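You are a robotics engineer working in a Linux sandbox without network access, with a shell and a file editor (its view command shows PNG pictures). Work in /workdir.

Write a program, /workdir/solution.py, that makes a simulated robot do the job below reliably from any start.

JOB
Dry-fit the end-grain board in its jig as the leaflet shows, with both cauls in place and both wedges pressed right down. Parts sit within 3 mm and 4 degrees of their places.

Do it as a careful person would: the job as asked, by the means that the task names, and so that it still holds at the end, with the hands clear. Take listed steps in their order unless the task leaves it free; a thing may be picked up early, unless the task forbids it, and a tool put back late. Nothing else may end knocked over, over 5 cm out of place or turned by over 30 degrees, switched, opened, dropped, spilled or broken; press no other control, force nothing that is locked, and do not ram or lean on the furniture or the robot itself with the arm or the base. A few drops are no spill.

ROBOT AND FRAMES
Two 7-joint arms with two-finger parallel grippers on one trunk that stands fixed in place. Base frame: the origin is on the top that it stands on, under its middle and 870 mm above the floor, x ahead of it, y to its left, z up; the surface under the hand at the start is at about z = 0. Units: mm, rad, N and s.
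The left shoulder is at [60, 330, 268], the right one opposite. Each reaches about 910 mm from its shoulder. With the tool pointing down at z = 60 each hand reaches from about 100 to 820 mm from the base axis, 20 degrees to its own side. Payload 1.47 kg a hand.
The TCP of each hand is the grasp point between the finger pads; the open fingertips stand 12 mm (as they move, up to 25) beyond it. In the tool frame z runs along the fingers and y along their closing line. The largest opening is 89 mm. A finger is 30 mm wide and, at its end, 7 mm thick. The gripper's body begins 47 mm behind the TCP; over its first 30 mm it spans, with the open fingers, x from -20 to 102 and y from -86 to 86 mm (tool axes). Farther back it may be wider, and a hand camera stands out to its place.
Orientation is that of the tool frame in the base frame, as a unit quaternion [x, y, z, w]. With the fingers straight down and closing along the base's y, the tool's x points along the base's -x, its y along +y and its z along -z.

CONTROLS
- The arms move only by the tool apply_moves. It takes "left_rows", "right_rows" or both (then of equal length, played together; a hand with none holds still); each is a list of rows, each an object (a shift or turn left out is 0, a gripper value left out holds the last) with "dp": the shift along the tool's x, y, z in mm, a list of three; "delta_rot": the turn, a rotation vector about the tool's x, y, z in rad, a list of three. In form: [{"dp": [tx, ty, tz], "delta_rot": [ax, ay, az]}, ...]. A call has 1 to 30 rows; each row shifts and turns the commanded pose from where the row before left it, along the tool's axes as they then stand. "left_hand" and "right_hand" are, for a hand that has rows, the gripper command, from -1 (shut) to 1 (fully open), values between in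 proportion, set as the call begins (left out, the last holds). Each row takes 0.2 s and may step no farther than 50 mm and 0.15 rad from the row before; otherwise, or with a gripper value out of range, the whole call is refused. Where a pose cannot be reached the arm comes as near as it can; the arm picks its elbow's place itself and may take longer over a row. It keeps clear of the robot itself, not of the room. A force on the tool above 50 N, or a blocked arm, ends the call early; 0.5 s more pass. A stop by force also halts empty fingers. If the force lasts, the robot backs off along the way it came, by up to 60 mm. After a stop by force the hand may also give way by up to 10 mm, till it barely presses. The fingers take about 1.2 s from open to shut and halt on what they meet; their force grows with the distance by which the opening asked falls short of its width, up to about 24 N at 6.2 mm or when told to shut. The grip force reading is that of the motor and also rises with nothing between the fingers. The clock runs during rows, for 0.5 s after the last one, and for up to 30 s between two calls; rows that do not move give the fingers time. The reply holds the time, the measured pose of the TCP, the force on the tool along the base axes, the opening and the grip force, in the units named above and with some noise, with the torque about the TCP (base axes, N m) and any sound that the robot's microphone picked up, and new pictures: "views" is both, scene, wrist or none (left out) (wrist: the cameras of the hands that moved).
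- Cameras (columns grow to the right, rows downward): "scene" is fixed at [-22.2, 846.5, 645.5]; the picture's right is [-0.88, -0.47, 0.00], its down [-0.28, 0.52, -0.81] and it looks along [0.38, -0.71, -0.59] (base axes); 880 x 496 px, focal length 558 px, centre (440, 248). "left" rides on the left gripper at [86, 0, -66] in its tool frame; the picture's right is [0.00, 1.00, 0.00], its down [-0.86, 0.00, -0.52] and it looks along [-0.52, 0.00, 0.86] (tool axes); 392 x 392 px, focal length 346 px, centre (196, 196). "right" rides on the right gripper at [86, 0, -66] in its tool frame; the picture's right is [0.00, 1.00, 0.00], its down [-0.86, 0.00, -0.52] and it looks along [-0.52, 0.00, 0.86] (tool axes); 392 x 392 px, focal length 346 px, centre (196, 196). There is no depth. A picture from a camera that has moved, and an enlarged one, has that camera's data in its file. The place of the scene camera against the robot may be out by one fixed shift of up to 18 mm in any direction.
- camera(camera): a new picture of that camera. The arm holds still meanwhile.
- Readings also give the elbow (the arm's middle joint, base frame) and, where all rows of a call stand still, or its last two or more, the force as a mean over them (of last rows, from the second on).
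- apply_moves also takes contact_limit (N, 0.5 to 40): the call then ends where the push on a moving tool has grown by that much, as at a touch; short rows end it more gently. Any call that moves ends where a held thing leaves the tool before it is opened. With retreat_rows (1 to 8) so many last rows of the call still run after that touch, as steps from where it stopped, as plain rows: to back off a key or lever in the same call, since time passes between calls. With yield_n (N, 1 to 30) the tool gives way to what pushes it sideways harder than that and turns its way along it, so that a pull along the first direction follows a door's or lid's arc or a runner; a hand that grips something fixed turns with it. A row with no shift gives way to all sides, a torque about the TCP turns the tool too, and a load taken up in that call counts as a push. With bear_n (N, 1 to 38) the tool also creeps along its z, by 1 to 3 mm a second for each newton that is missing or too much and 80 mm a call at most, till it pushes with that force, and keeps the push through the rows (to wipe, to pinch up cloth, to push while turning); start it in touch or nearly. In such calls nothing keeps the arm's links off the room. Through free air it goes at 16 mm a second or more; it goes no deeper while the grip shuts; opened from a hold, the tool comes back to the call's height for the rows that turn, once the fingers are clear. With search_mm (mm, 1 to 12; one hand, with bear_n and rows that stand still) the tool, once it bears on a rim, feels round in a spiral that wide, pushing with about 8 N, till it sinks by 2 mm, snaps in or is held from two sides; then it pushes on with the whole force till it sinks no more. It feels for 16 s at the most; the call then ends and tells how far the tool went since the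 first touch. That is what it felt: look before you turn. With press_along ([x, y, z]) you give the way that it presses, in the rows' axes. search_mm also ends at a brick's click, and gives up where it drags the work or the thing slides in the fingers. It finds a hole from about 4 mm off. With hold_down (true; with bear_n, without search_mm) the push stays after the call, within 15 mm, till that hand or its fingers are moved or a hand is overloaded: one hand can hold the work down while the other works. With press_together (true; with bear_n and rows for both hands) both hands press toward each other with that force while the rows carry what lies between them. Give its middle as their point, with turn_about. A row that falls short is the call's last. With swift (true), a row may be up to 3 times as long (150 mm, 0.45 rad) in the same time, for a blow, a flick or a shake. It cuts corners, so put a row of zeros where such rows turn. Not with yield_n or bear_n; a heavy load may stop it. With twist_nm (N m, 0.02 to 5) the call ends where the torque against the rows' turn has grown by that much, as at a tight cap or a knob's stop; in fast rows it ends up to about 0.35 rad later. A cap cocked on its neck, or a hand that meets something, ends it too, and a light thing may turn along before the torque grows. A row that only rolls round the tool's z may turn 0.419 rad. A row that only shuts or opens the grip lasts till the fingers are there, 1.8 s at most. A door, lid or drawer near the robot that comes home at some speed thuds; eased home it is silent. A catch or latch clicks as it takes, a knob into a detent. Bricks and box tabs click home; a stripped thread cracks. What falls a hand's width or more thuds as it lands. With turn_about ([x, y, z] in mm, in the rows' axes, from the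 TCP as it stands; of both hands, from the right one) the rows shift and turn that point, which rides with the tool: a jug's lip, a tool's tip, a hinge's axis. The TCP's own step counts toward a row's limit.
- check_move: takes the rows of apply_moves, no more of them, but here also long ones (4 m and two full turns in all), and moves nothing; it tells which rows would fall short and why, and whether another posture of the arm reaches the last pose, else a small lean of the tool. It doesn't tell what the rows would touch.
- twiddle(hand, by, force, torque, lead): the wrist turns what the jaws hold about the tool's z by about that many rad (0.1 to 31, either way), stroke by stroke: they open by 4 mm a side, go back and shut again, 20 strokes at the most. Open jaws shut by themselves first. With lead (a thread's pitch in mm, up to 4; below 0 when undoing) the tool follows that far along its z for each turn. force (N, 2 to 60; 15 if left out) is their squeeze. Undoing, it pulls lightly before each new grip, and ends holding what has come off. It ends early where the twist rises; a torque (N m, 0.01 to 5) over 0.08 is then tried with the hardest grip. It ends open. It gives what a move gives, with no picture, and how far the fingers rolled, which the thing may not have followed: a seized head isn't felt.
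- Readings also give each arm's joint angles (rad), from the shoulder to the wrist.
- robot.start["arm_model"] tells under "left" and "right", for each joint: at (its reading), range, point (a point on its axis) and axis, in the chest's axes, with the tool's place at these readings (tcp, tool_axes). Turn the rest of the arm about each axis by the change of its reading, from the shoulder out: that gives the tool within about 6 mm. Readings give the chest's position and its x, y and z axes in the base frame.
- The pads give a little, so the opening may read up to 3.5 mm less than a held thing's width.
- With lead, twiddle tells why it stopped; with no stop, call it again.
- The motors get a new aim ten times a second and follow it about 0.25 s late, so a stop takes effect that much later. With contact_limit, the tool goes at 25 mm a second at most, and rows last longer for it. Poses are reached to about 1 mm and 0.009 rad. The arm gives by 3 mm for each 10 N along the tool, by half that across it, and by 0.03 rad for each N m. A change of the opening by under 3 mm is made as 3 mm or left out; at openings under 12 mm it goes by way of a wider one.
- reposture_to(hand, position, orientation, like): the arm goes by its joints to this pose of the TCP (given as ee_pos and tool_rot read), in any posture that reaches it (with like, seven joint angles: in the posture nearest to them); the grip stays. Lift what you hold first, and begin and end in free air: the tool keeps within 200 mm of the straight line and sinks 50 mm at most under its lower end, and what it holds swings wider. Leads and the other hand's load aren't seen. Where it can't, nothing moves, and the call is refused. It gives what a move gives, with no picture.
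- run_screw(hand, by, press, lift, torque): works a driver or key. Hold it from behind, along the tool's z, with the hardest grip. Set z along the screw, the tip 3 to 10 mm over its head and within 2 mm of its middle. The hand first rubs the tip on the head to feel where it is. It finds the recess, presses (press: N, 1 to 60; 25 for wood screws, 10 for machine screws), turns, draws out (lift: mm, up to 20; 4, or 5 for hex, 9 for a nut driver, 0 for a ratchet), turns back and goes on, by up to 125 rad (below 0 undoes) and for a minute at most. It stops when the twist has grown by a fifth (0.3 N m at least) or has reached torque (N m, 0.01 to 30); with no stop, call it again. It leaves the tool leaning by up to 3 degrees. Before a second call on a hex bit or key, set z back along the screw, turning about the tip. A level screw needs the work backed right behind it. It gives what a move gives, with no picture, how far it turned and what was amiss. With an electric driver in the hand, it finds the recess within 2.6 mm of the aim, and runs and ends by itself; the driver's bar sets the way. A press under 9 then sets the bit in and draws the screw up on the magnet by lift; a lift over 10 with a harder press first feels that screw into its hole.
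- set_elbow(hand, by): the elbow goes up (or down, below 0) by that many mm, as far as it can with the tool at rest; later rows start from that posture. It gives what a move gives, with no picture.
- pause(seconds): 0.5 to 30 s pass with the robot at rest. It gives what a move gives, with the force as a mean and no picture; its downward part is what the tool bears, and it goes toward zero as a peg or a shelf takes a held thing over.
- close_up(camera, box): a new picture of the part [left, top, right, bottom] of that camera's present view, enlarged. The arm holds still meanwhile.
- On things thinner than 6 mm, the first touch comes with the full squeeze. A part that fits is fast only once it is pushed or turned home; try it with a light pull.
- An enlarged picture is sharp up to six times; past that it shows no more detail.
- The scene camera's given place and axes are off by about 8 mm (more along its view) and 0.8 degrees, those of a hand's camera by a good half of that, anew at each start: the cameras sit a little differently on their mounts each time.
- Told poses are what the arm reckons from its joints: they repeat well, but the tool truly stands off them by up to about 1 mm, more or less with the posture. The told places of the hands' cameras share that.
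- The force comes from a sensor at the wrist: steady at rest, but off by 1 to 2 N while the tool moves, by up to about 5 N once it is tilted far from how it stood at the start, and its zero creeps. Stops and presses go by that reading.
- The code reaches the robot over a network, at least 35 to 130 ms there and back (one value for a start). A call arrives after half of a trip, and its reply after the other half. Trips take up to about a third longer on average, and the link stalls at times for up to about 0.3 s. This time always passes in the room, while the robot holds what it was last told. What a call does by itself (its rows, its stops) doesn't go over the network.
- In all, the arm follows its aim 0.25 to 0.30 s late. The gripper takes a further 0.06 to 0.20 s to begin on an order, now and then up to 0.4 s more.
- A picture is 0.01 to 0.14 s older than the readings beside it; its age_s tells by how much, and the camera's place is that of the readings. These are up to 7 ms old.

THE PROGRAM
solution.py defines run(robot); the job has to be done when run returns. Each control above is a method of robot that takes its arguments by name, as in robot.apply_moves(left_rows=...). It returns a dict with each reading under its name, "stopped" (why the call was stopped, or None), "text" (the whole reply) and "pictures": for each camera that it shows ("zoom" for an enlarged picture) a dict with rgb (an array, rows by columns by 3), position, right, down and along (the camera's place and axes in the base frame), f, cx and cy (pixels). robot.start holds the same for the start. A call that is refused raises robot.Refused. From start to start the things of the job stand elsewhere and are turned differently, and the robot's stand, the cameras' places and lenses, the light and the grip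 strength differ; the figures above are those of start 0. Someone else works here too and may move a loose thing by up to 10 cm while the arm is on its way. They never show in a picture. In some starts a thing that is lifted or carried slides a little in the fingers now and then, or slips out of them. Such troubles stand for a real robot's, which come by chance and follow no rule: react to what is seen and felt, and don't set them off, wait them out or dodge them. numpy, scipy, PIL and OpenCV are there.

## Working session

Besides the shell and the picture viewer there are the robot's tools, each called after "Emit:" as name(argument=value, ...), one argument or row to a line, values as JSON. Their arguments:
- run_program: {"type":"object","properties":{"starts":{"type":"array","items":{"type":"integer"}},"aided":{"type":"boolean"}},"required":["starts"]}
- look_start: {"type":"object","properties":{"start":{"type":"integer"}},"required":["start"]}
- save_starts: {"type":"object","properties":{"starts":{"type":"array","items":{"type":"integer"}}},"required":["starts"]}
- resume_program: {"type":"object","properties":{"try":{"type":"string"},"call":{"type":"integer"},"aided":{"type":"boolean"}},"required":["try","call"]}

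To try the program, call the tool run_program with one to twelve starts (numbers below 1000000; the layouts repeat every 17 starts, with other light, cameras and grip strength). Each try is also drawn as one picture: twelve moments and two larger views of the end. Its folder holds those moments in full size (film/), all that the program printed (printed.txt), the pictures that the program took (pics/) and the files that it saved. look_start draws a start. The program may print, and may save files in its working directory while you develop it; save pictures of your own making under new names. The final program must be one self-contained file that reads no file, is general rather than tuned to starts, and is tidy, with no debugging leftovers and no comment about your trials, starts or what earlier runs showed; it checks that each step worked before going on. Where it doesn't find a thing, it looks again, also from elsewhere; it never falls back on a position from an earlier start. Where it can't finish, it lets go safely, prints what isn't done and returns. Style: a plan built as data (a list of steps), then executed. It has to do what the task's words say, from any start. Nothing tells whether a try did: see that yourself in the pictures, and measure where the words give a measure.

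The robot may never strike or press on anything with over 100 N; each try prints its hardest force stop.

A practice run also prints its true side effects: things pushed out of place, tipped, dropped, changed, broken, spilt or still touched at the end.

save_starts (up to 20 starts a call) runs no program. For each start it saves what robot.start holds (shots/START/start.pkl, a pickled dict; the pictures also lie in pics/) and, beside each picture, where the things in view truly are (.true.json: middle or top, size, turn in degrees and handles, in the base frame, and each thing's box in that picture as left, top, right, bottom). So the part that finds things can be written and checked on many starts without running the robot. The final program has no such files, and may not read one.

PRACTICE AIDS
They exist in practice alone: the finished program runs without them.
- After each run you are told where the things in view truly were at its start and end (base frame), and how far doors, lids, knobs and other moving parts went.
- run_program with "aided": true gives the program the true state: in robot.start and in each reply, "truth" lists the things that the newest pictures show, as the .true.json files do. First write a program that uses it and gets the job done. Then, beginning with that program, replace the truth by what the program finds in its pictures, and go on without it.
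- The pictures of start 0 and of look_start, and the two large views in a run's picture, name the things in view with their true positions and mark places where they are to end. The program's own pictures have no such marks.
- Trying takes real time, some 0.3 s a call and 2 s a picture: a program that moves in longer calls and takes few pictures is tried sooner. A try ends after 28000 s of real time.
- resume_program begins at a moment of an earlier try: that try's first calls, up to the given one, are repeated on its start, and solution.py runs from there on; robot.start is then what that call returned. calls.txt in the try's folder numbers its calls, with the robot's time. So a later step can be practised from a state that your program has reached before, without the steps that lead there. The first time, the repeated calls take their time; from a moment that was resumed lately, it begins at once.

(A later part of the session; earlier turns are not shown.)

```bash
cd /workdir && sed -n 660,1245p solution.py
```

```text
class Trouble(Exception):
    """Something did not go as it was meant to."""


class Stuck(Exception):
    """The job cannot go on."""


def pointing_down(heading, lean=0.0, bank=0.0):
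    """Fingers down with the camera toward a heading. A lean tips the fingers that way."""
    return turn(z=heading) @ turn(x=math.pi) @ turn(x=bank, y=lean)


def tool_angles(pose):
    """The heading, lean and bank of the tool."""
    down = -pose[2, :3]
    bank, lean = np.array([down[1], -down[0]]) / np.sinc(math.acos(min(down[2], 1)) / math.pi)
    return np.array([bearing((pose @ turn(x=-bank, y=-lean))[:, 0]), lean, bank])


def hand_solids(opening):
    """The whole hand in the tool's frame."""
    link = box((-16, 16), (opening / 2, opening / 2 + 32), (-47, finger_reach(opening) - 35))
    return [*finger_solids(opening), link, link * (1, -1, 1), *HAND_BODY]


def rows_between(poses):
    steps = [inverse(a) @ b for a, b in zip(poses, poses[1:])]
    return [{"dp": place(step).tolist(), "delta_rot": rotation_vector(step).tolist()}
            for step in steps]


class Arm:
    """One arm with its hand and its camera."""

    def __init__(self, robot, name):
        self.robot, self.name = robot, name
        self.side = 1 if name == "left" else -1
        self.reading = robot.start
        self.shoulder = np.add(robot.start["chest position"],
                               robot.start["arm_model"][name]["point"][0])
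        self.lens = Lens(inverse(self.pose) @ camera_pose(robot.start["pictures"][name]))
        self.rest = shift(430, self.side * 490, 320) @ pointing_down(0)
        self.jig = None

    @property
    def pose(self):
        rotation = Rotation.from_quat(self.reading[f"{self.name}_tool_rot"])
        return shift(*self.reading[f"{self.name}_ee_pos"]) @ turn(*rotation.as_rotvec())

    @property
    def opening(self):
        return self.reading[f"{self.name}_grip_width"]

    @property
    def joints(self):
        return self.reading[f"{self.name}_joint angles"]

    @property
    def twisted(self):
        """Whether the shoulder or the wrist has flipped over, which leaves the arm little range."""
        _, _, upper_roll, _, fore_roll, wrist_bend, _ = self.joints
        return max(abs(upper_roll), abs(fore_roll)) > 2.1 or wrist_bend < -0.3

    def outward(self, point):
        """The level way from the shoulder to a point."""
        return (point - self.shoulder)[:2]

    def roll(self, pose):
        """About how far the wrist has to roll from the middle of its range for a pose."""
        return wrapped(tool_angles(pose)[0] - bearing(self.outward(place(pose))))

    def span(self, pose):
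        """How far out from the shoulder the wrist stands in a pose."""
        return norm(self.outward(moved(pose, WRIST)))

    def strain(self, pose):
        """0 for a pose that is easily reached, and over 1 for one that is not worth asking for."""
        wrist = self.span(pose)
        trailing = norm(self.outward(place(pose))) - wrist
        return max((self.roll(pose) / 2.95) ** 4, (230 - wrist) / 70, (wrist - 700) / 120,
                   (trailing - 125) / 40)

    def sweep(self, first, change, count):
        """Poses along a change of place and tool angles, swinging wide of the arm's own foot."""
        states = np.linspace(first, first + change, count + 1)
        poses = [shift(*state[:3]) @ pointing_down(*state[3:]) for state in states]
        for point in ((0, 0, 0), WRIST):
            outward = np.array([self.outward(moved(pose, point)) for pose in poses])
            radii = norm(outward, axis=1, keepdims=True)
            least = np.linspace(*np.minimum(radii[[0, -1]], 280), count + 1)
            detours = outward * np.maximum(least / radii - 1, 0)
            poses = [shift(*detour) @ pose for detour, pose in zip(detours, poses)]
        return poses

    def path(self, goals, step=45.0, swing=0.14, start=None):
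        """Poses that lead through the goals, rolling the wrist the way that its range allows."""
        poses = [self.pose if start is None else start]
        roll = self.side * self.joints[6] if start is None else 0
        roll += wrapped(self.roll(poses[0]) - roll)
        for goal in goals:
            first, last = (np.r_[place(pose), tool_angles(pose)] for pose in (poses[-1], goal))
            change = last - first
            change[3] = wrapped(change[3])
            slew = wrapped(bearing(self.outward(last[:3])) - bearing(self.outward(first[:3])))
            roll += change[3] - slew
            if abs(change[3] - slew) > 0.3:
                change[3] += wrapped(roll) - roll
                roll = wrapped(roll)
            pace = max(max(norm(row["dp"]) / step, norm(row["delta_rot"]) / swing)
                       for row in rows_between(self.sweep(first, change, 12)))
            poses += self.sweep(first, change, max(1, math.ceil(12 * pace)))[1:]
        return poses

    def reaches(self, *goals):
        rows = rows_between(self.path(goals, 160, 0.8))
        try:
            return "fall short" not in self.robot.check_move(**{f"{self.name}_rows": rows})["text"]
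        except self.robot.Refused:
            return False

    def play(self, rows, opening=None, **options):
        """Play any number of rows; tells why they were stopped, or None."""
        if opening is not None:
            options[f"{self.name}_hand"] = float(np.clip(2 * opening / WIDE_OPEN - 1, -1, 1))
        for end in reversed(range(len(rows), 0, -30)):
            options[f"{self.name}_rows"] = rows[max(0, end - 30):end]
            try:
                self.reading = self.robot.apply_moves(**options)
            except self.robot.Refused as refusal:
                raise Trouble(f"a move was refused ({refusal})") from refusal
            if self.reading["stopped"]:
                return self.reading["stopped"]
        return None

    def go(self, *goals, step=45.0, opening=None):
        """Move through free air."""
        for waypoints in (goals, goals[-1:]):
            stopped = self.play(rows_between(self.path(waypoints, step)) + [{}], opening)
            if stopped:
                raise Trouble(stopped)
            self.raise_elbow()
            if norm(place(self.pose) - place(goals[-1])) < 5:
                return
        raise Trouble(f"the {self.name} arm fell short")

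    def raise_elbow(self):
        """Work near the arm's foot swings the elbow aside, using up the shoulder's range."""
        out = self.outward(moved(self.pose, WRIST))
        elbow = self.outward(self.reading[f"{self.name}_elbow"])
        if norm(out) > FOLDED - 10 and abs(elbow @ (out[1], -out[0])) > 110 * norm(out):
            with contextlib.suppress(self.robot.Refused):
                self.reading = self.robot.set_elbow(hand=self.name, by=150)

    def untwist(self):
        orientation = Rotation.from_matrix(self.rest[:3, :3]).as_quat()
        with contextlib.suppress(self.robot.Refused):
            self.reading = self.robot.reposture_to(
                hand=self.name, position=place(self.rest).tolist(),
                orientation=orientation.tolist(), like=PLAIN_POSTURE)

    def feel(self, goal, force=5.0, creep=0.0):
        """Move straight toward a pose, very slowly for its last `creep` mm; tells of a touch."""
        way = place(goal) - place(self.pose)
        near = shift(*-way * min(1, creep / max(norm(way), 1e-6))) @ goal
        last_stretch = place(goal) - place(near)
        count = math.ceil(norm(last_stretch) / 1.2)
        poses = self.path([near], 5, 0.06)
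        poses += [shift(*last_stretch * (i + 1) / count) @ near for i in range(count)]
        stopped = self.play(rows_between(poses) + [{}], contact_limit=force)
        if not stopped and norm(place(self.pose) - place(goal)) > 5:
            raise Trouble(f"the {self.name} arm fell short")
        return stopped

    def ease(self, goal):
        """Move slowly among things that are not meant to be touched."""
        if norm(place(goal) - place(self.pose)) > 3 and (stopped := self.feel(goal, force=12)):
            raise Trouble(stopped)

    def set_fingers(self, opening):
        self.play([{}], opening)

    def look(self):
        picture = self.robot.camera(camera=self.name)["pictures"][self.name]
        return View(picture, self.lens, self.opening)

    def viewpoint(self, spot, distance, heading, lean):
        """The tool's pose that has a spot in the middle of the camera's picture."""
        facing = pointing_down(heading, lean)
        return shift(*spot - moved(facing @ self.lens.mount, (0, 0, distance))) @ facing


# ---------------------------------------------------------------- knowing the bench

# A spot is looked at with three of these rolls of the wrist, each with the first lean that serves.
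SCAN_ROLLS = (-1.1, 0, 1.1, 0.5, -0.5, 2, -2)
SCAN_LEANS = (0.2, 0.05, -0.1, -0.3, 0.7)
# Views of the jig that calibrate a camera, as (spot in the jig, distance, heading, lean).
CALIBRATION_VIEWS = [(JIG_MIDDLE, 380, -2.97, 0.1), (JIG_MIDDLE, 380, -0.17, 0.35),
                     (JIG_MIDDLE, 300, 1.4, 0.1), ((197, 87, 0), 190, 0, 0)]
FAR, NEAR = 450, 290
# The mats lie this far to either side of the jig's middle; with it they fill the work area.
MAT_DISTANCE = 300
WORK_AREA = (165, 465)
# Where to look for a part that is missing, as (ahead, aside, distance) from the jig's middle.
SEARCH = [(0, 300, FAR), (0, 0, FAR), (0, -300, FAR),
          *itertools.product((-100, 100), (200, 400, 0, -200, -400), [NEAR])]
# Only a caul on its end covers too little to be noticed by its usual footprint.
FOOTPRINTS = [*((kind, turn()) for kind in SOLIDS), ("caul", turn(y=QUARTER))]
# The hand travels fast only this far over the tallest thing; lower down it feels its way.
HEADROOM = 16


class Bench:
    """Where everything is, and the arm that is at work among it."""

    def __init__(self, robot):
        self.arms = [Arm(robot, "right"), Arm(robot, "left")]
        self.arm = None
        self.loose = []
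        self.fitted = {}
        self.home = set()
        self.held = None
        self.setbacks = 0
        self.variety = np.random.default_rng(0)    # keeps a way that fails from being repeated

    def use(self, arm):
        """Only one arm works at a time, while the other waits at its side."""
        if self.arm and (self.arm is not arm or arm.twisted):
            self.park()
        self.arm = arm
        return arm

    def park(self):
        arm = self.arm
        try:
            self.travel(arm.rest)
        except Trouble:
            if norm(place(arm.pose) - place(arm.rest)) > 80:
                raise
        if arm.twisted:
            arm.untwist()

    def arm_for(self, spot):
        right, left = self.arms
        return left if spot[1] > self.middle[1] else right

    def fitted_solids(self, but=None):
        return [moved(pose, SOLIDS[step.kind])
                for step, pose in self.fitted.items() if step is not but]

    def solids(self, arm, but=None):
        """The jig and every part, in the frame in which an arm sees them."""
        return [*moved(arm.jig, [JIG_PLATE, *JIG_RAILS, *self.fitted_solids(but)]),
                *(part.solid for part in self.loose if part is not but)]

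    def obstacles(self, arm, but=None, ground=MAT_TOP):
        top = box((0, 900), (-900, 900), (ground - 50, ground))
        return [*self.solids(arm, but), moved(arm.jig, LEAFLET), top]

    @property
    def middle(self):
        return moved(self.arm.jig, JIG_MIDDLE)

    def in_work_area(self, spot):
        return (np.abs(spot - self.middle)[:2] < WORK_AREA).all()

    def ground_at(self, spot):
        """The height of what a part would lie on at a spot: the board, the jig or a mat."""
        inside = moved(inverse(self.arm.jig), (*spot[:2], JIG_FLOOR))[:2]
        under = [solid for solid in (JIG_PLATE, *self.fitted_solids())
                 if (solid[:, :2].min(axis=0) < inside).all()
                 and (inside < solid[:, :2].max(axis=0)).all()]
        return max((JIG_FLOOR + solid[:, 2].max() for solid in under), default=MAT_TOP)

    def route(self, arm, start, goal, load=(), but=None):
        """Waypoints up from one pose, over the parts and clear of the leaflet, to above another."""
        solids = [*hand_solids(CELL), *load]
        top = np.max(self.solids(arm, but), axis=(0, 1))[2] + HEADROOM

        def lack(pose):
            return max(0, top - moved(pose, solids)[..., 2].min())

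        ends = [shift(z=lack(pose)) @ pose for pose in (start, goal)]
        between = arm.path(ends[1:], start=ends[0])
        ends = [shift(z=max(map(lack, between))) @ pose for pose in ends]
        gaps = [clearance(solids, pose, [moved(arm.jig, LEAFLET)]) for pose in between]
        if min(gaps) >= min(gaps[0], gaps[-1], 10):
            return ends
        pulls = [JIG_MIDDLE[0] - (inverse(arm.jig) @ pose)[0, 3] for pose in ends]
        detour = [shift(*arm.jig[:3, 0] * max(0, pull)) @ pose for pull, pose in zip(pulls, ends)]
        return [ends[0], *detour, ends[1]]

    def travel(self, goal, opening=WIDE_OPEN):
        arm = self.arm
        rise, *over = self.route(arm, arm.pose, goal)
        arm.ease(rise)
        arm.go(*over, opening=opening)
        if abs(arm.opening - opening) > 3:
            arm.set_fingers(opening)
        arm.ease(goal)

    def reaches(self, pose):
        return self.arm.reaches(*self.route(self.arm, self.arm.pose, pose), pose)

    def can_visit(self, pose):
        room = clearance(hand_solids(WIDE_OPEN), pose, self.obstacles(self.arm))
        return self.arm.strain(pose) < 1 and room > 8 and self.reaches(pose)

    def spread_arms(self):
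        for arm in reversed(self.arms):
            x, y, z = place(arm.pose)
            arm.go(shift(x - 30, y, max(z, 350)) @ attitude(arm.pose), shift(z=30) @ arm.rest)

    def sight_jig(self, arm):
        """Find the jig with an arm's camera, and calibrate that camera on it."""
        self.use(arm)
        for spot in ((310, 0, 0), (310, -150, 0), (310, 150, 0), (250, 0, 0)):
            arm.go(arm.viewpoint(np.add(spot, (0, 0, JIG_FLOOR)), 480, -arm.side * QUARTER, 0.545))
            views = [arm.look()]
            rough = find_jig(views[0])
            if rough is None:
                continue
            for point, distance, heading, lean in CALIBRATION_VIEWS:
                with contextlib.suppress(Trouble):
                    arm.go(arm.viewpoint(moved(rough, point), distance, arm.side * heading, lean))
                views.append(arm.look())
            arm.jig = calibrate(views, rough)
            if agreement(views, JIG_RAILS, "rail", arm.jig) > 0.4:
                return
        raise Trouble("the jig was not found")

    def views_of(self, spot, distance):
        spot, views = np.array([*spot[:2], JIG_FLOOR]), []
        for roll in SCAN_ROLLS:
            arm = self.use(self.arm)
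            heading = bearing(arm.outward(spot)) + arm.side * roll
            for lean in SCAN_LEANS:
                pose = arm.viewpoint(spot, distance, heading, lean)
                if len(views) < 3 and arm.span(pose) > FOLDED and self.can_visit(pose):
                    self.travel(pose)
                    views.append(arm.look())
                    break
        return views

    def scan(self, spot, distance):
        """Look at the bench around a spot from several sides, and renew what is known of it."""
        views, radius = self.views_of(spot, distance), distance // 2
        if not views:
            return
        stale = [part for part in self.loose
                 if np.abs(place(part.pose) - spot)[:2].max() < 0.7 * radius]
        self.loose = [part for part in self.loose if part not in stale]
        known = self.loose + [Part(step.kind, self.arm.jig @ pose)
                              for step, pose in self.fitted.items()]
        lying = (fit_lying(views, part) for part in stale if not part.upright)
        found = [part for part in lying if part.score > 0.7]
        for kind, rest in FOOTPRINTS:
            alike = [part.solid for part in known if part.kind == kind]
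            fresh = find_parts(views, kind, rest, plan_grid(spot, radius, 2), self.ground_at, alike)
            found += fresh
            known += [part for part in fresh if part.score > 0.7]
        for part in sorted(found, key=lambda part: -part.score):
            part.seen_near = distance == NEAR
            if clearance([SOLIDS[part.kind]], part.pose, self.solids(self.arm)) > -8:
                self.loose.append(part)

    def sure_of(self, part):
        """Off the work area there are other wooden things, which may look somewhat like a part."""
        needed = 0.45 if self.in_work_area(place(part.pose)) else 0.62 if part.upright else 0.75
        return part.score > needed and (part.upright or part.seen_near)

    def find(self, kind, count):
        """So many loose parts of a kind, the best seen first; missing ones are searched for."""
        search = [(self.middle + (ahead, self.arm.side * aside, 0), distance)
                  for ahead, aside, distance in SEARCH]
        while True:
            parts = [part for part in self.loose if part.kind == kind]
            sure = sorted(filter(self.sure_of, parts), key=lambda part: -part.score)
            glimpses = [part for part in parts if not part.seen_near and part not in sure]
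            if len(sure) >= count or not (glimpses or search):
                return sure[:count]
            if glimpses:
                self.loose.remove(glimpses[0])
                search.insert(0, (place(glimpses[0].pose), NEAR))
            spot, distance = search.pop(0)
            self.use(self.arm_for(spot))
            self.scan(spot, distance)

    def strays(self):
        """The loose parts that lie in the jig or reach into it."""
        return [part for part in filter(self.sure_of, self.loose)
                if clearance([JIG_INSIDE], self.arm.jig, [part.solid]) < 0]

    def mat_of(self, arm):
        return self.middle + (0, arm.side * MAT_DISTANCE, 0)

    def survey(self):
        self.spread_arms()
        for arm in self.arms:
            self.sight_jig(arm)
            self.scan(self.mat_of(arm), FAR)

    def resight(self, view, load=()):
        """Correct the jig's pose by what a near view shows of its rails."""
        arm = self.arm
        bare = view.past([*self.solids(arm)[1 + len(JIG_RAILS):], *load])
        bare.clear = cv2.erode(bare.clear, np.ones((13, 13), np.uint8))
        arm.jig = adjust([bare], JIG_RAILS, "rail", lambda d, jig=arm.jig: jig @ shift(*d),
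                         (1, 1), (4, 3, 2), per_edge=24)


# ---------------------------------------------------------------- choosing grips

# How far the fingertips reach down a part's sides, the best first.
GRIP_DEPTHS = {"caul": (10, 8), "wedge": (16, 12, 8), "block": (16, 13, 10.5, 7)}
GRIP_LEANS = (0, -0.3, 0.3, -0.52)
GRIP_OFFSETS = (0, 7, -7, 14, -14, 26, -26, 42, -42, 72, -72)
# What is asked of a move, less each time: (strain at taking, strain at putting, fingers' room).
DEMANDS = [(0.6, 0.3, 3.0), (0.6, 1.0, 3.0), (1.0, 0.3, 1.0), (1.0, 1.0, 1.0)]
FINGER_EDGE = 15.0
FINGER_ROOM = 20.0
END_ROOM = 8.0
RELEASE = 5.0
HOVER = 55.0
WEDGE_FORCE = 35.0


@dataclass
class Move:
    """How a part is taken, and where it goes. The grip is the tool's pose in the part's frame."""
    arm: Arm
    part: Part
    grip: np.ndarray
    width: float
    opening: float = WIDE_OPEN
    goal: np.ndarray = None

    @property
    def pick(self):
        return self.part.pose @ self.grip

    @property
    def load(self):
        return [moved(inverse(self.grip), SOLIDS[self.part.kind])]


def backed_off(pose, distance):
    """The pose raised as nearly straight up as it can be without moving along the closing line."""
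    up = pose[2, :3] * (1, 0, 1)
    return pose @ shift(*up * distance / norm(up))


def comfortable(pose):
    if pose[2, 2] > 0:
        return False
    _, lean, bank = tool_angles(pose)
    return -0.65 < lean < 1.33 and abs(bank) < 0.7


def takings(arm, part):
    """All ways in which an arm might take a part, each with a measure of how poor it is."""
    depths = GRIP_DEPTHS.get(part.kind, GRIP_DEPTHS["block"])
    best_offset = 14 if part.kind == "caul" else 0    # keeps one end of a caul in the camera's view
    for facing, lean in itertools.product(SQUARE_TURNS, GRIP_LEANS):
        length, width, height = size_of(part.kind) @ np.abs(facing[:3, :3])
        held = part.pose @ facing @ turn(y=lean)
        if width > WIDE_OPEN - 12 or not comfortable(held):
            continue
        awkward = 2 * abs(lean) + 4 * (1 + held[2, 2]) + 2 * max(0, arm.strain(held)) + width / 20
        deepest = height - 3.5 - FINGER_EDGE * math.sin(abs(lean))
        for (rank, depth), offset in itertools.product(enumerate(depths), GRIP_OFFSETS):
            if abs(offset) <= max(7, length / 2 - 10):
                tips = facing @ shift(offset, 0, min(depth, deepest) - height / 2) @ turn(y=lean)
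                cost = awkward + 0.5 * rank ** 1.5 + abs(offset - best_offset) / 12
                yield cost, Move(arm, part, tips @ shift(z=-finger_reach(width)), width)


def jig_axis(jig, direction):
    """The jig's level axis that is nearest to a direction; it points away from a fence."""
    return jig[:3, np.abs(direction[:3] @ jig[:3, :2]).argmax()]


def plain_stations(move):
    return [move.goal @ move.grip]


def block_stations(move):
    """A block comes down with room for the inner finger, and then slides endways into line."""
    home = move.goal @ move.grip
    along, across = (jig_axis(move.arm.jig, home[:, axis]) for axis in (0, 1))
    beside = shift(*across * FINGER_ROOM) @ home
    return [shift(*along * END_ROOM) @ beside, beside]


def caul_stations(move):
    """A caul goes down its slot until the fingers are just over the board, then up against it."""
    home = move.goal @ move.grip
    tips = moved(inverse(move.arm.jig) @ home, finger_solids(move.width))[..., 2].min()
    against = shift(z=BLOCK_HEIGHT + 1.5 - tips) @ home
    return [shift(*jig_axis(move.arm.jig, home[:, 1]) * 4.5) @ against, against]


def wedge_stations(move):
    """A wedge starts over the middle of its slot, and then goes down along the caul."""
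    home = move.goal @ move.grip
    outward = jig_axis(move.arm.jig, move.goal[:, 1])
    return [shift(*1.5 * outward) @ shift(z=30) @ home, shift(z=2) @ home]


def plan_move(bench, parts, places, stations_of):
    """The best way to bring one of some parts to one of the places given for each arm, or None."""
    options = []
    for part in parts:
        arm = max(places, key=lambda arm: arm is bench.arm_for(place(part.pose)))
        handicap = 2 * (1 - part.score) + 0.5 * (arm is not bench.arm)
        options += [(cost + handicap + bench.variety.uniform(0, max(0, bench.setbacks - 1)), move)
                    for cost, move in takings(arm, part)]
    options.sort(key=lambda option: option[0])
    beyond_reach = set()
    for pick_strain, put_strain, margin in DEMANDS:
        for _, move in options:
            if move.arm.strain(move.pick) > pick_strain or not fit_fingers(bench, move, margin):
                continue
            for move.goal in goals_for(move, places[move.arm], put_strain):
                stations = stations_of(move)
                key = move.part, *np.round([move.pick[:3, 0], stations[0][:3, 0]], 1).ravel()
                if key in beyond_reach or not has_room(bench, move, stations):
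                    continue
                if within_reach(bench, move, stations):
                    return move
                beyond_reach.add(key)
    return None


def over_known_ground(bench, pose):
    """A hand that leans far carries its wrist low, so that has to stay over the work area."""
    return pose[2, 2] < -0.75 or bench.in_work_area(moved(pose, WRIST))


def fit_fingers(bench, move, margin):
    """Choose how far to open the fingers, if they have room around the part at all."""
    others = bench.obstacles(move.arm, move.part, min(MAT_TOP, move.part.solid[:, 2].min()))
    if (not over_known_ground(bench, move.pick) or clearance(HAND_BODY, np.eye(4), move.load) < 3
            or clearance(finger_solids(move.width), move.pick, others) < margin):
        return False
    for play in (10, 7, 4)[bench.setbacks // 2 % 3:]:
        move.opening = min(move.width + 2 * play, WIDE_OPEN)
        gaps = (clearance(hand_solids(move.opening), backed_off(move.pick, height), others)
                for height in (0, 15, 30, HOVER))
        if all(gap >= max(margin, play - 4) for gap in gaps):
            return True
    return False


def goals_for(move, places, most_strain):
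    """The poses in which the part could be left at each of these places, the easiest first."""
    def strain(goal):
        return move.arm.strain(goal @ move.grip)

    turns = [like for like in LIKENESSES[move.part.kind]
             if comfortable(places[0] @ like @ move.grip)]
    return [goal for spot in places for goal in sorted((spot @ like for like in turns), key=strain)
            if strain(goal) <= most_strain]


def has_room(bench, move, stations):
    into_jig = len(stations) > 1
    if into_jig and stations[0][2, 2] > -0.9 or not over_known_ground(bench, stations[0]):
        return False
    others = bench.obstacles(move.arm, move.part)
    return all(clearance(hand_solids(move.width + RELEASE), pose, others) > 0.5
               and clearance(move.load, pose, others) > -3.5 for pose in stations)


def within_reach(bench, move, stations):
    arm, hover = bench.use(move.arm), backed_off(move.pick, HOVER)
    return arm.reaches(*bench.route(arm, arm.pose, hover)[1:], move.pick,
                       *bench.route(arm, move.pick, stations[0], move.load, move.part), stations[0])


# ---------------------------------------------------------------- carrying parts

def take(bench, move):
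```

```bash
cd /workdir && sed -n 1245,1740p solution.py
```

```text
def take(bench, move):
    """Look at a part from just above it, and grip it. Tells whether the move still stands."""
    arm, part = bench.use(move.arm), move.part
    bench.travel(backed_off(move.pick, HOVER))
    others = bench.solids(arm, part)
    view = arm.look().expecting(part.kind, others[1:]).past(others, part.solid)
    if part.upright:
        ground = place(part.pose)[2] - size_of(part.kind)[2] / 2
        seen = fit_upright([view], part, ground, (10, 7, 5, 3, 2))
    else:
        seen = fit_lying([view], part)
    change = inverse(part.pose) @ seen.pose
    unmoved = norm(place(change)) < 2.5 and norm(rotation_vector(change)) < 0.05
    if seen.score < (0.25 if unmoved else 0.45):
        raise Trouble(f"the {part.kind} is not where it was seen")
    part.pose = seen.pose
    if norm(place(change)) > 6 or norm(rotation_vector(change)) > 0.2:
        return False
    arm.set_fingers(move.opening)
    arm.ease(backed_off(move.pick, 30))
    halted = arm.feel(move.pick) and norm(place(arm.pose) - place(move.pick)) > 3
    if halted and clearance(finger_solids(0), arm.pose, [part.solid]) > -5:
        raise Trouble(f"something is in the way of the fingers at the {part.kind}")
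    arm.set_fingers(0)
    if abs(arm.opening - move.width + 1.5) > 4:
        arm.set_fingers(move.opening)
        raise Trouble(f"the fingers missed the {part.kind}")
    bench.loose.remove(part)
    move.grip, bench.held = inverse(part.pose) @ arm.pose, move
    return True


def holds(move):
    return move.arm.opening > move.width - 8


def check_hold(move):
    if not holds(move):
        raise Trouble(f"the {move.part.kind} slipped out of the fingers")


def look_in_hand(bench, move):
    """See how the part sits in the fingers by now."""
    kind, view = move.part.kind, move.arm.look()
    roughs = [view.tool @ shift(z=slide) @ turn(y=swing) @ inverse(move.grip)
              for slide, swing in itertools.product((0, 9), (0, 0.25, -0.25))]
    spread = (5, 1, 5, 0.05, 0.12, 0.01) if kind == "wedge" else (5, 0.5, 5, 0.01, 0.12, 0.01)
    near = view.expecting(kind, bench.solids(move.arm)[1:])
    narrow = (1, 0.5, 1, 0.01, 0.02, 0.01)
    as_taken = fit_part([near], kind, roughs[0], narrow, (3, 2, 2), view.tool)
    held = refit(near, as_taken, roughs, spread, view.tool)
    if held.score < 0.3:
        raise Trouble(f"the {kind} does not sit well in the fingers")
    move.grip = inverse(held.pose) @ view.tool
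    bench.resight(view, [held.solid])


def carry(bench, move, station):
    rise, *over = bench.route(move.arm, move.arm.pose, station, move.load)
    move.arm.ease(rise)
    move.arm.go(*over, step=32)


def lower(move, station, beyond):
    """Go straight down to a station, and a little beyond it unless the part touches down."""
    arm = move.arm
    arm.go(shift(z=arm.pose[2, 3] - station[2, 3]) @ station)
    arm.feel(shift(z=-beyond) @ station, creep=beyond + 4)
    check_hold(move)


def bring_into_jig(bench, move, stations_of, beyond):
    """Carry the held part to its first station; gives its stations for the grip as it now is."""
    for _ in range(2):
        carry(bench, move, stations_of(move)[0])
        look_in_hand(bench, move)
        stations = stations_of(move)
        lower(move, stations[0], beyond)
        if move.arm.pose[2, 3] < stations[0][2, 3] + 3.5:
            return stations
    raise Trouble(f"something is in the way of the {move.part.kind}")


def let_go(bench, move):
    """Open the fingers as far as there is room, and draw them off; gives the part's last pose."""
    arm, pose = move.arm, move.arm.pose @ inverse(move.grip)
    roomy = (play for play in (24, 12)
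             if clearance(hand_solids(move.width + play), arm.pose, bench.obstacles(arm)) > 3)
    arm.set_fingers(move.width + next(roomy, RELEASE))
    bench.held = None
    arm.feel(backed_off(arm.pose, 24), force=12)
    return pose


def put_aside(bench, move):
    carry(bench, move, move.goal @ move.grip)
    lower(move, move.goal @ move.grip, beyond=12)
    let_go(bench, move)
    bench.loose.append(righted(Part(move.part.kind, move.goal, seen_near=True)))
    if bench.loose[-1].upright:
        bench.scan(place(move.goal), NEAR)


def way_to_room(bench, part, beside):
    """A level shift that gives a part, or one of its ends, more room; rather toward its mat."""
    length, width, height = size_of(part.kind)
    ends = [moved(part.pose @ shift(side * (length / 2 - 15)), brick(30, width, height))
            for side in (1, -1)]

    def merit(way):
        rooms = [clearance([part.solid], shift(*way * share), beside) for share in (0.3, 0.6, 1)]
        end_room = max(clearance([end], shift(*way), beside) for end in ends)
        from_mat = norm(place(part.pose) + way - bench.mat_of(bench.arm))
        return np.mean(rooms) + end_room / 3 - from_mat / 15

    distance = max(30, length * bench.variety.uniform(0.25, 0.7))
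    angles = [*np.arange(4) * QUARTER, *bench.variety.uniform(0, math.tau, 6)]
    return max(((bench.arm.jig @ turn(z=angle))[:3, 0] * distance for angle in angles), key=merit)


def drag(bench, part):
    """With the shut fingers on its top, draw a part that cannot be gripped toward more room."""
    arm, heights = bench.arm, part.solid[:, 2]
    mat = moved(shift(*bench.mat_of(arm)[:2]), MAT)
    beside = [solid for solid in (mat, *bench.obstacles(arm, part, ground=0))
              if solid[:, 2].max() > max(0, heights.min()) + 5]
    way = way_to_room(bench, part, beside)

    def serves(start):
        gaps = (clearance(hand_solids(0), shift(*way * share) @ start, beside)
                for share in (0, 0.5, 1))
        return arm.strain(start) < 0.6 and min(gaps) > 3 and bench.reaches(start)

    top = shift(*place(part.pose)[:2], heights.max())
    starts = (top @ pointing_down(i * QUARTER / 2, lean) @ shift(0, aside, -finger_reach(0))
              for lean, aside, i in itertools.product(GRIP_LEANS, (0, 7, -7, 11, -11), range(8)))
    start = next(filter(serves, starts), None)
    if start is not None:
        bench.travel(shift(z=12) @ start, opening=0)
        if arm.feel(shift(z=-8) @ start, force=3, creep=16):
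            rows = rows_between(arm.path([shift(*way) @ arm.pose], step=2.5))
            arm.play(rows, bear_n=5, contact_limit=12)


def put_block(bench, move):
    entry, beside = bring_into_jig(bench, move, block_stations, beyond=4)
    slide = (place(beside) - place(entry)) / END_ROOM
    raised = shift(z=move.arm.pose[2, 3] + 1 - beside[2, 3])
    move.arm.feel(shift(*2 * slide) @ raised @ beside, force=4, creep=END_ROOM + 2)
    check_hold(move)
    let_go(bench, move)
    return beside @ inverse(move.grip)


def put_caul(bench, move):
    _, against = bring_into_jig(bench, move, caul_stations, beyond=0)
    move.arm.feel(shift(*-2 * jig_axis(move.arm.jig, against[:, 1])) @ against, force=9, creep=8)
    check_hold(move)
    let_go(bench, move)
    return move.goal


def put_wedge(bench, move):
    arm = move.arm
    _, home = bring_into_jig(bench, move, wedge_stations, beyond=0)
    arm.feel(home, force=7, creep=28)
    if arm.pose[2, 3] > home[2, 3] + 5 and holds(move):
        arm.play([{}] * 5, bear_n=10, search_mm=4)
    check_hold(move)
    if arm.pose[2, 3] > home[2, 3] + 12:
        raise Trouble("the wedge does not find its slot")
    return let_go(bench, move)


# ---------------------------------------------------------------- getting parts home

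def inspect(bench, step):
    """See from near by how a part sits in the jig."""
    arm = bench.use(bench.arm)
    pose = arm.jig @ bench.fitted[step]
    above = shift(*place(pose)) @ shift(z=85)
    options = [above @ pointing_down(bearing(pose[:, 0]) + i * QUARTER) for i in range(4)]
    options.sort(key=lambda option: abs(arm.roll(option) - arm.roll(arm.pose)))
    if step.kind == "caul":    # its ends are best measured from its side
        options.sort(key=lambda option: abs(option[:, 0] @ pose[:, 0]) > 0.5)
    viewpoint = next(filter(bench.can_visit, options), None)
    if viewpoint is None:
        raise Trouble(f"there is no view of the {step.kind}")
    bench.travel(viewpoint)
    view = arm.look()
    bare = view.past(bench.solids(arm, step), moved(pose, SOLIDS[step.kind]))
    roughs = [pose @ shift(x, y) for x, y in itertools.product((0, 12, -12), repeat=2)]
    spread = (5, 3, 5, 0, 0.2, 0.05) if step.kind == "wedge" else (5, 5, 0, 0, 0, 0.1)
    seen = refit(bare, Part(step.kind, pose, 0.0), roughs, spread, pose)
    del bench.fitted[step]
    if seen.score < 0.3:
        raise Trouble(f"the {step.kind} is not in its place")
    bench.resight(view, [seen.solid])
    bench.fitted[step] = inverse(arm.jig) @ seen.pose


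def offset_of(bench, step):
    """How far the sides of a part that face away from the fences stand from where they belong."""
    return moved(bench.fitted[step], SOLIDS[step.kind]).max(axis=0) - step.solid.max(axis=0)


def pushes(bench, step, direction, beyond):
    """Ways to push a part to its place with the fingers' edges, as (opening, start, goal)."""
    arm, pose = bench.arm, bench.fitted[step]
    others, aside = bench.obstacles(arm, step), np.abs(direction[[1, 0, 2]])
    faces = ((moved(pose, SOLIDS[step.kind]) @ direction).min() - 4,
             (step.solid @ direction).min() + beyond)
    for inset, offset, way in itertools.product((34, 20), (0, 8, 14), (1, -1)):
        opening = np.clip(np.ptp(step.solid @ aside) - inset, 8, WIDE_OPEN)
        middle = place(pose) + offset * aside
        middle[2] = size_of(step.kind)[2] - 7 + finger_reach(opening)
        ends = (middle + direction * (face - FINGER_EDGE - middle @ direction) for face in faces)
        facing = pointing_down(bearing(way * direction))
        start, goal = (arm.jig @ shift(*end) @ facing for end in ends)
        gaps = (clearance(hand_solids(opening), end, others) for end in (start, goal))
        if arm.strain(start) < 1 and min(gaps) > 0.9:
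            yield opening, start, goal


def push(bench, step, direction, beyond):
    """Push a part along one of the jig's axes, to its place and a little beyond, given room."""
    arm = bench.arm
    ways = sorted(pushes(bench, step, direction, beyond), key=lambda way: arm.strain(way[1]) // 0.1)
    for opening, start, goal in ways:
        if arm.reaches(start):
            break
    else:
        return
    bench.travel(shift(z=14) @ start, opening)
    if arm.feel(start) and arm.pose[2, 3] > start[2, 3] + 3:
        inspect(bench, step)
        raise Trouble(f"the fingers did not get behind the {step.kind}")
    arm.feel(goal, force=8, creep=6.5)
    arm.go(shift(*arm.jig[:3, :3] @ direction * -6.5) @ arm.pose)
    bench.fitted[step] = shift(*-np.abs(direction) * offset_of(bench, step)) @ bench.fitted[step]


def settle_block(bench, step):
    """Push a block toward both fences until it is seen to be home."""
    for tolerance in (2.0, 2.4, 3.0):
        for axis in np.argsort(-offset_of(bench, step)[:2]):
            if offset_of(bench, step)[axis] > 2:
                push(bench, step, -np.eye(3)[axis], beyond=2.5)
        inspect(bench, step)
        if offset_of(bench, step)[:2].max() <= tolerance:
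            return
    raise Trouble(f"the {step.kind} does not go home")


def settle_caul(bench, step):
    """Nudge a caul endways to the middle of the board's side, and push it up to the board."""
    along, outward = np.abs(step.pose[:3, :2].T).round()
    aim = 0.0
    inspect(bench, step)
    for tolerance in (1.3, 1.4, 1.6, 1.8, 2.0, 2.3, 2.6):
        endways, gap = offset_of(bench, step) @ np.transpose([along, outward])
        if abs(endways) > tolerance:
            push(bench, step, -np.sign(endways) * along, beyond=-np.sign(endways) * aim)
            inspect(bench, step)
            aim = np.clip(aim - 0.6 * offset_of(bench, step) @ along, -3, 3)
        elif gap > max(tolerance, 1.6):
            push(bench, step, -outward, beyond=2.5)
            inspect(bench, step)
        else:
            return
    raise Trouble("the caul does not go home")


def settle_wedge(bench, step):
    """Press a wedge with the shut fingers until its top is felt to be right down."""
    arm = bench.arm
    for _ in range(2):
        inspect(bench, step)
        if (np.abs(place(inverse(step.pose) @ bench.fitted[step])) > (10, 4, 20)).any():
            del bench.fitted[step]
            raise Trouble("the wedge has missed its slot")
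        top = arm.jig @ step.pose @ shift(z=size_of("wedge")[2] / 2 + finger_reach(0))
        down = min((top @ pointing_down(heading) for heading in (0, math.pi)), key=arm.strain)
        bench.travel(shift(z=offset_of(bench, step)[2] + 12) @ down, opening=0)
        if not arm.feel(shift(z=-4) @ down, creep=20):
            continue
        arm.play([{}] * 15, bear_n=WEDGE_FORCE)
        arm.play([{"dp": [0, 0, -22]}, {}])
        if arm.feel(shift(z=-4) @ down, creep=20) and arm.pose[2, 3] < down[2, 3] + 2.8:
            return
    raise Trouble("the wedge does not go right down")


# ---------------------------------------------------------------- the job

@dataclass(eq=False)
class Step:
    """A part of the leaflet: its kind, and its middle and direction in the jig."""
    kind: str
    down: float
    across: float
    yaw: float = 0.0

    @property
    def pose(self):
        return shift(self.down, self.across, size_of(self.kind)[2] / 2) @ turn(z=self.yaw)

    @property
    def solid(self):
        return moved(self.pose, SOLIDS[self.kind])

    def __str__(self):
        return f"{self.kind} at {self.down} mm down and {self.across} mm across the jig"


PLAN = [
    Step("purpleheart", 18, 18),
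    Step("walnut", 18, 90, QUARTER),
    Step("purpleheart", 18, 162),
    Step("walnut", 90, 18),
    Step("maple", 54, 72, QUARTER),
    Step("cherry", 108, 54),
    Step("padauk", 90, 90),
    Step("cherry", 72, 126),
    Step("maple", 126, 108, QUARTER),
    Step("walnut", 90, 162),
    Step("purpleheart", 162, 18),
    Step("walnut", 162, 90, QUARTER),
    Step("purpleheart", 162, 162),
    Step("caul", 90, 188),
    Step("caul", 188, 90, QUARTER),
    Step("wedge", 90, 206),
    Step("wedge", 206, 90, -QUARTER),
]

# For each sort of part: the tool's stations in the jig, how it is put there and how it is got home.
HANDLING = {"block": (block_stations, put_block, settle_block),
            "caul": (caul_stations, put_caul, settle_caul),
            "wedge": (wedge_stations, put_wedge, settle_wedge)}
ATTEMPTS = 20


def rearrange(bench, part):
    """Stand a part up on its mat, or turn it toward that, or else make room around it."""
    arm = bench.use(bench.arm_for(place(part.pose)))
    views, grid = bench.views_of(bench.mat_of(arm), FAR), plan_grid(bench.mat_of(arm), 200, 2)
    handy = norm(grid - arm.shoulder[:2], axis=2) > 235
    neighbours = [other for other in filter(bench.sure_of, bench.loose)
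                  if other is not part and clearance([other.solid], np.eye(4), [part.solid]) < 20]
    for other in (part, *neighbours) if views else ():
        for rest in rests(other.kind)[:1 if other.upright else None]:
            places = free_places(views, other, rest, grid, handy)
            bench.variety.shuffle(places)
            if move := places and plan_move(bench, [other], {arm: places}, plain_stations):
                if take(bench, move):
                    put_aside(bench, move)
                return
    drag(bench, part)
    raise Trouble(f"the {part.kind} could not be gripped as it lay")


def adopt(bench, step, parts):
    """Count a part as put into the jig if it already stands there within a push of its place."""
    for part, like in itertools.product(parts, LIKENESSES[step.kind]):
        pose = inverse(bench.arm.jig) @ part.pose @ like
        leeway = (4, 4, 20) if step.kind == "wedge" else (30, 30, 4)
        if ((np.abs(place(pose) - place(step.pose)) < leeway).all()
                and norm(rotation_vector(inverse(step.pose) @ pose)) < 0.2):
            bench.loose.remove(part)
            bench.fitted[step] = pose
            return True
    return False


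def fetch(bench, step, parts):
    """Bring one of these parts into the jig, or else make a move that prepares for it."""
    stations_of, put, _ = HANDLING.get(step.kind, HANDLING["block"])
    places = {arm: [arm.jig @ step.pose] for arm in bench.arms}
    in_the_way = [part for part in parts
                  if clearance([part.solid], np.eye(4), bench.solids(bench.arm, part)) < 1.5]
    parts = in_the_way or parts
    # Which face of a wedge slopes can only be told while it stands.
    ready = [part for part in parts if part.upright or part.kind != "wedge"]
    move = plan_move(bench, ready, places, stations_of)
    if move is None:
        rearrange(bench, parts[bench.setbacks % len(parts)])
    elif take(bench, move):
        pose = put(bench, move)
        bench.fitted[step] = inverse(move.arm.jig) @ pose


def advance(bench, step):
    """Get a step's part home, or make one move toward that."""
    *_, settle = HANDLING.get(step.kind, HANDLING["block"])
    parts = []
    if step not in bench.fitted:
        count = sum(other.kind == step.kind for other in PLAN if other not in bench.fitted)
        parts = bench.find(step.kind, count)
        if not parts:
            raise Stuck(f"no {step.kind} was found")
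    if strays := [stray for stray in bench.strays() if stray not in parts]:
        rearrange(bench, strays[0])
        return
    if parts and not adopt(bench, step, parts):
        fetch(bench, step, parts)
    if step in bench.fitted:
        settle(bench, step)
        bench.home.add(step)


def review(bench):
    """Look over the whole jig; a part that is not seen in its place no longer counts as home."""
    arm, views = bench.arm, bench.views_of(bench.middle, NEAR)
    for step in list(bench.home) if views else ():
        pose = arm.jig @ step.pose
        bare = [view.past(bench.solids(arm, step), moved(arm.jig, step.solid)) for view in views]
        seen = fit_part(bare, step.kind, pose, (3, 3, 0, 0, 0, 0.05), (5, 3, 2))
        if seen.score < 0.6 or norm(place(seen.pose) - place(pose)) > 2.8:
            bench.home.remove(step)


def empty_hand(bench):
    """Put what is still held back where it was taken."""
    if bench.held and holds(bench.held):
        bench.held.goal = bench.held.part.pose
        put_aside(bench, bench.held)
    bench.held = None


def recover(bench, mishap):
    """Free the hand and see how things lie around the spot of a mishap."""
    empty_hand(bench)
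    bench.scan(mishap, NEAR)
    if bench.home and np.abs(mishap - bench.middle)[:2].max() < 160:
        review(bench)


def steps_left(bench):
    """What is not yet home. Parts that are already in the jig come first, the outermost leading."""
    left = [step for step in PLAN if step not in bench.home]
    begun = [step for step in reversed(left) if step in bench.fitted]
    return begun + [step for step in left if step not in begun]


def work_through_plan(bench):
    attempts, setbacks, mishap = Counter(), Counter(), None
    while left := steps_left(bench):
        attempts[left[0]] += 1
        if attempts[left[0]] > ATTEMPTS:
            raise Stuck(f"the {left[0]} could not be fitted")
        try:
            if mishap is not None:
                recover(bench, mishap)
            bench.setbacks, mishap = setbacks[left[0]], None
            advance(bench, steps_left(bench)[0])
        except Trouble as trouble:
            print(f"Looking again: {trouble}")
            setbacks[left[0]] += 1
            mishap = place(bench.arm.pose)


def withdraw(bench):
    """Leave nothing in the hand, and take the arm clear of the work."""
    arm = bench.arm
    if arm is None or arm.jig is None:
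        return
    with contextlib.suppress(Trouble):
        empty_hand(bench)
    if bench.held:
        with contextlib.suppress(Trouble):
            arm.feel(shift(z=-arm.pose[2, 3]) @ arm.pose)
        let_go(bench, bench.held)
    bench.park()


def run(robot):
    bench = Bench(robot)
    try:
        bench.survey()
        work_through_plan(bench)
        review(bench)
        work_through_plan(bench)
        print("The board is dry-fitted, with both cauls in place and both wedges down.")
    except (Trouble, Stuck) as reason:
        left = "; ".join(map(str, steps_left(bench))) or "the last look"
        print(f"Stopped: {reason}. Not done: {left}.")
    with contextlib.suppress(Trouble):
        withdraw(bench)
```

```bash
cd /workdir && cat src/*.py | cmp - solution.py && echo "plain build" && grep -nE "open\(|pickle|truth|trace" solution.py; md5sum solution.py; cp -r src /tmp/src_022
```

```text
plain build
3d667f1e7daf203851ba043162b156a7  solution.py
```

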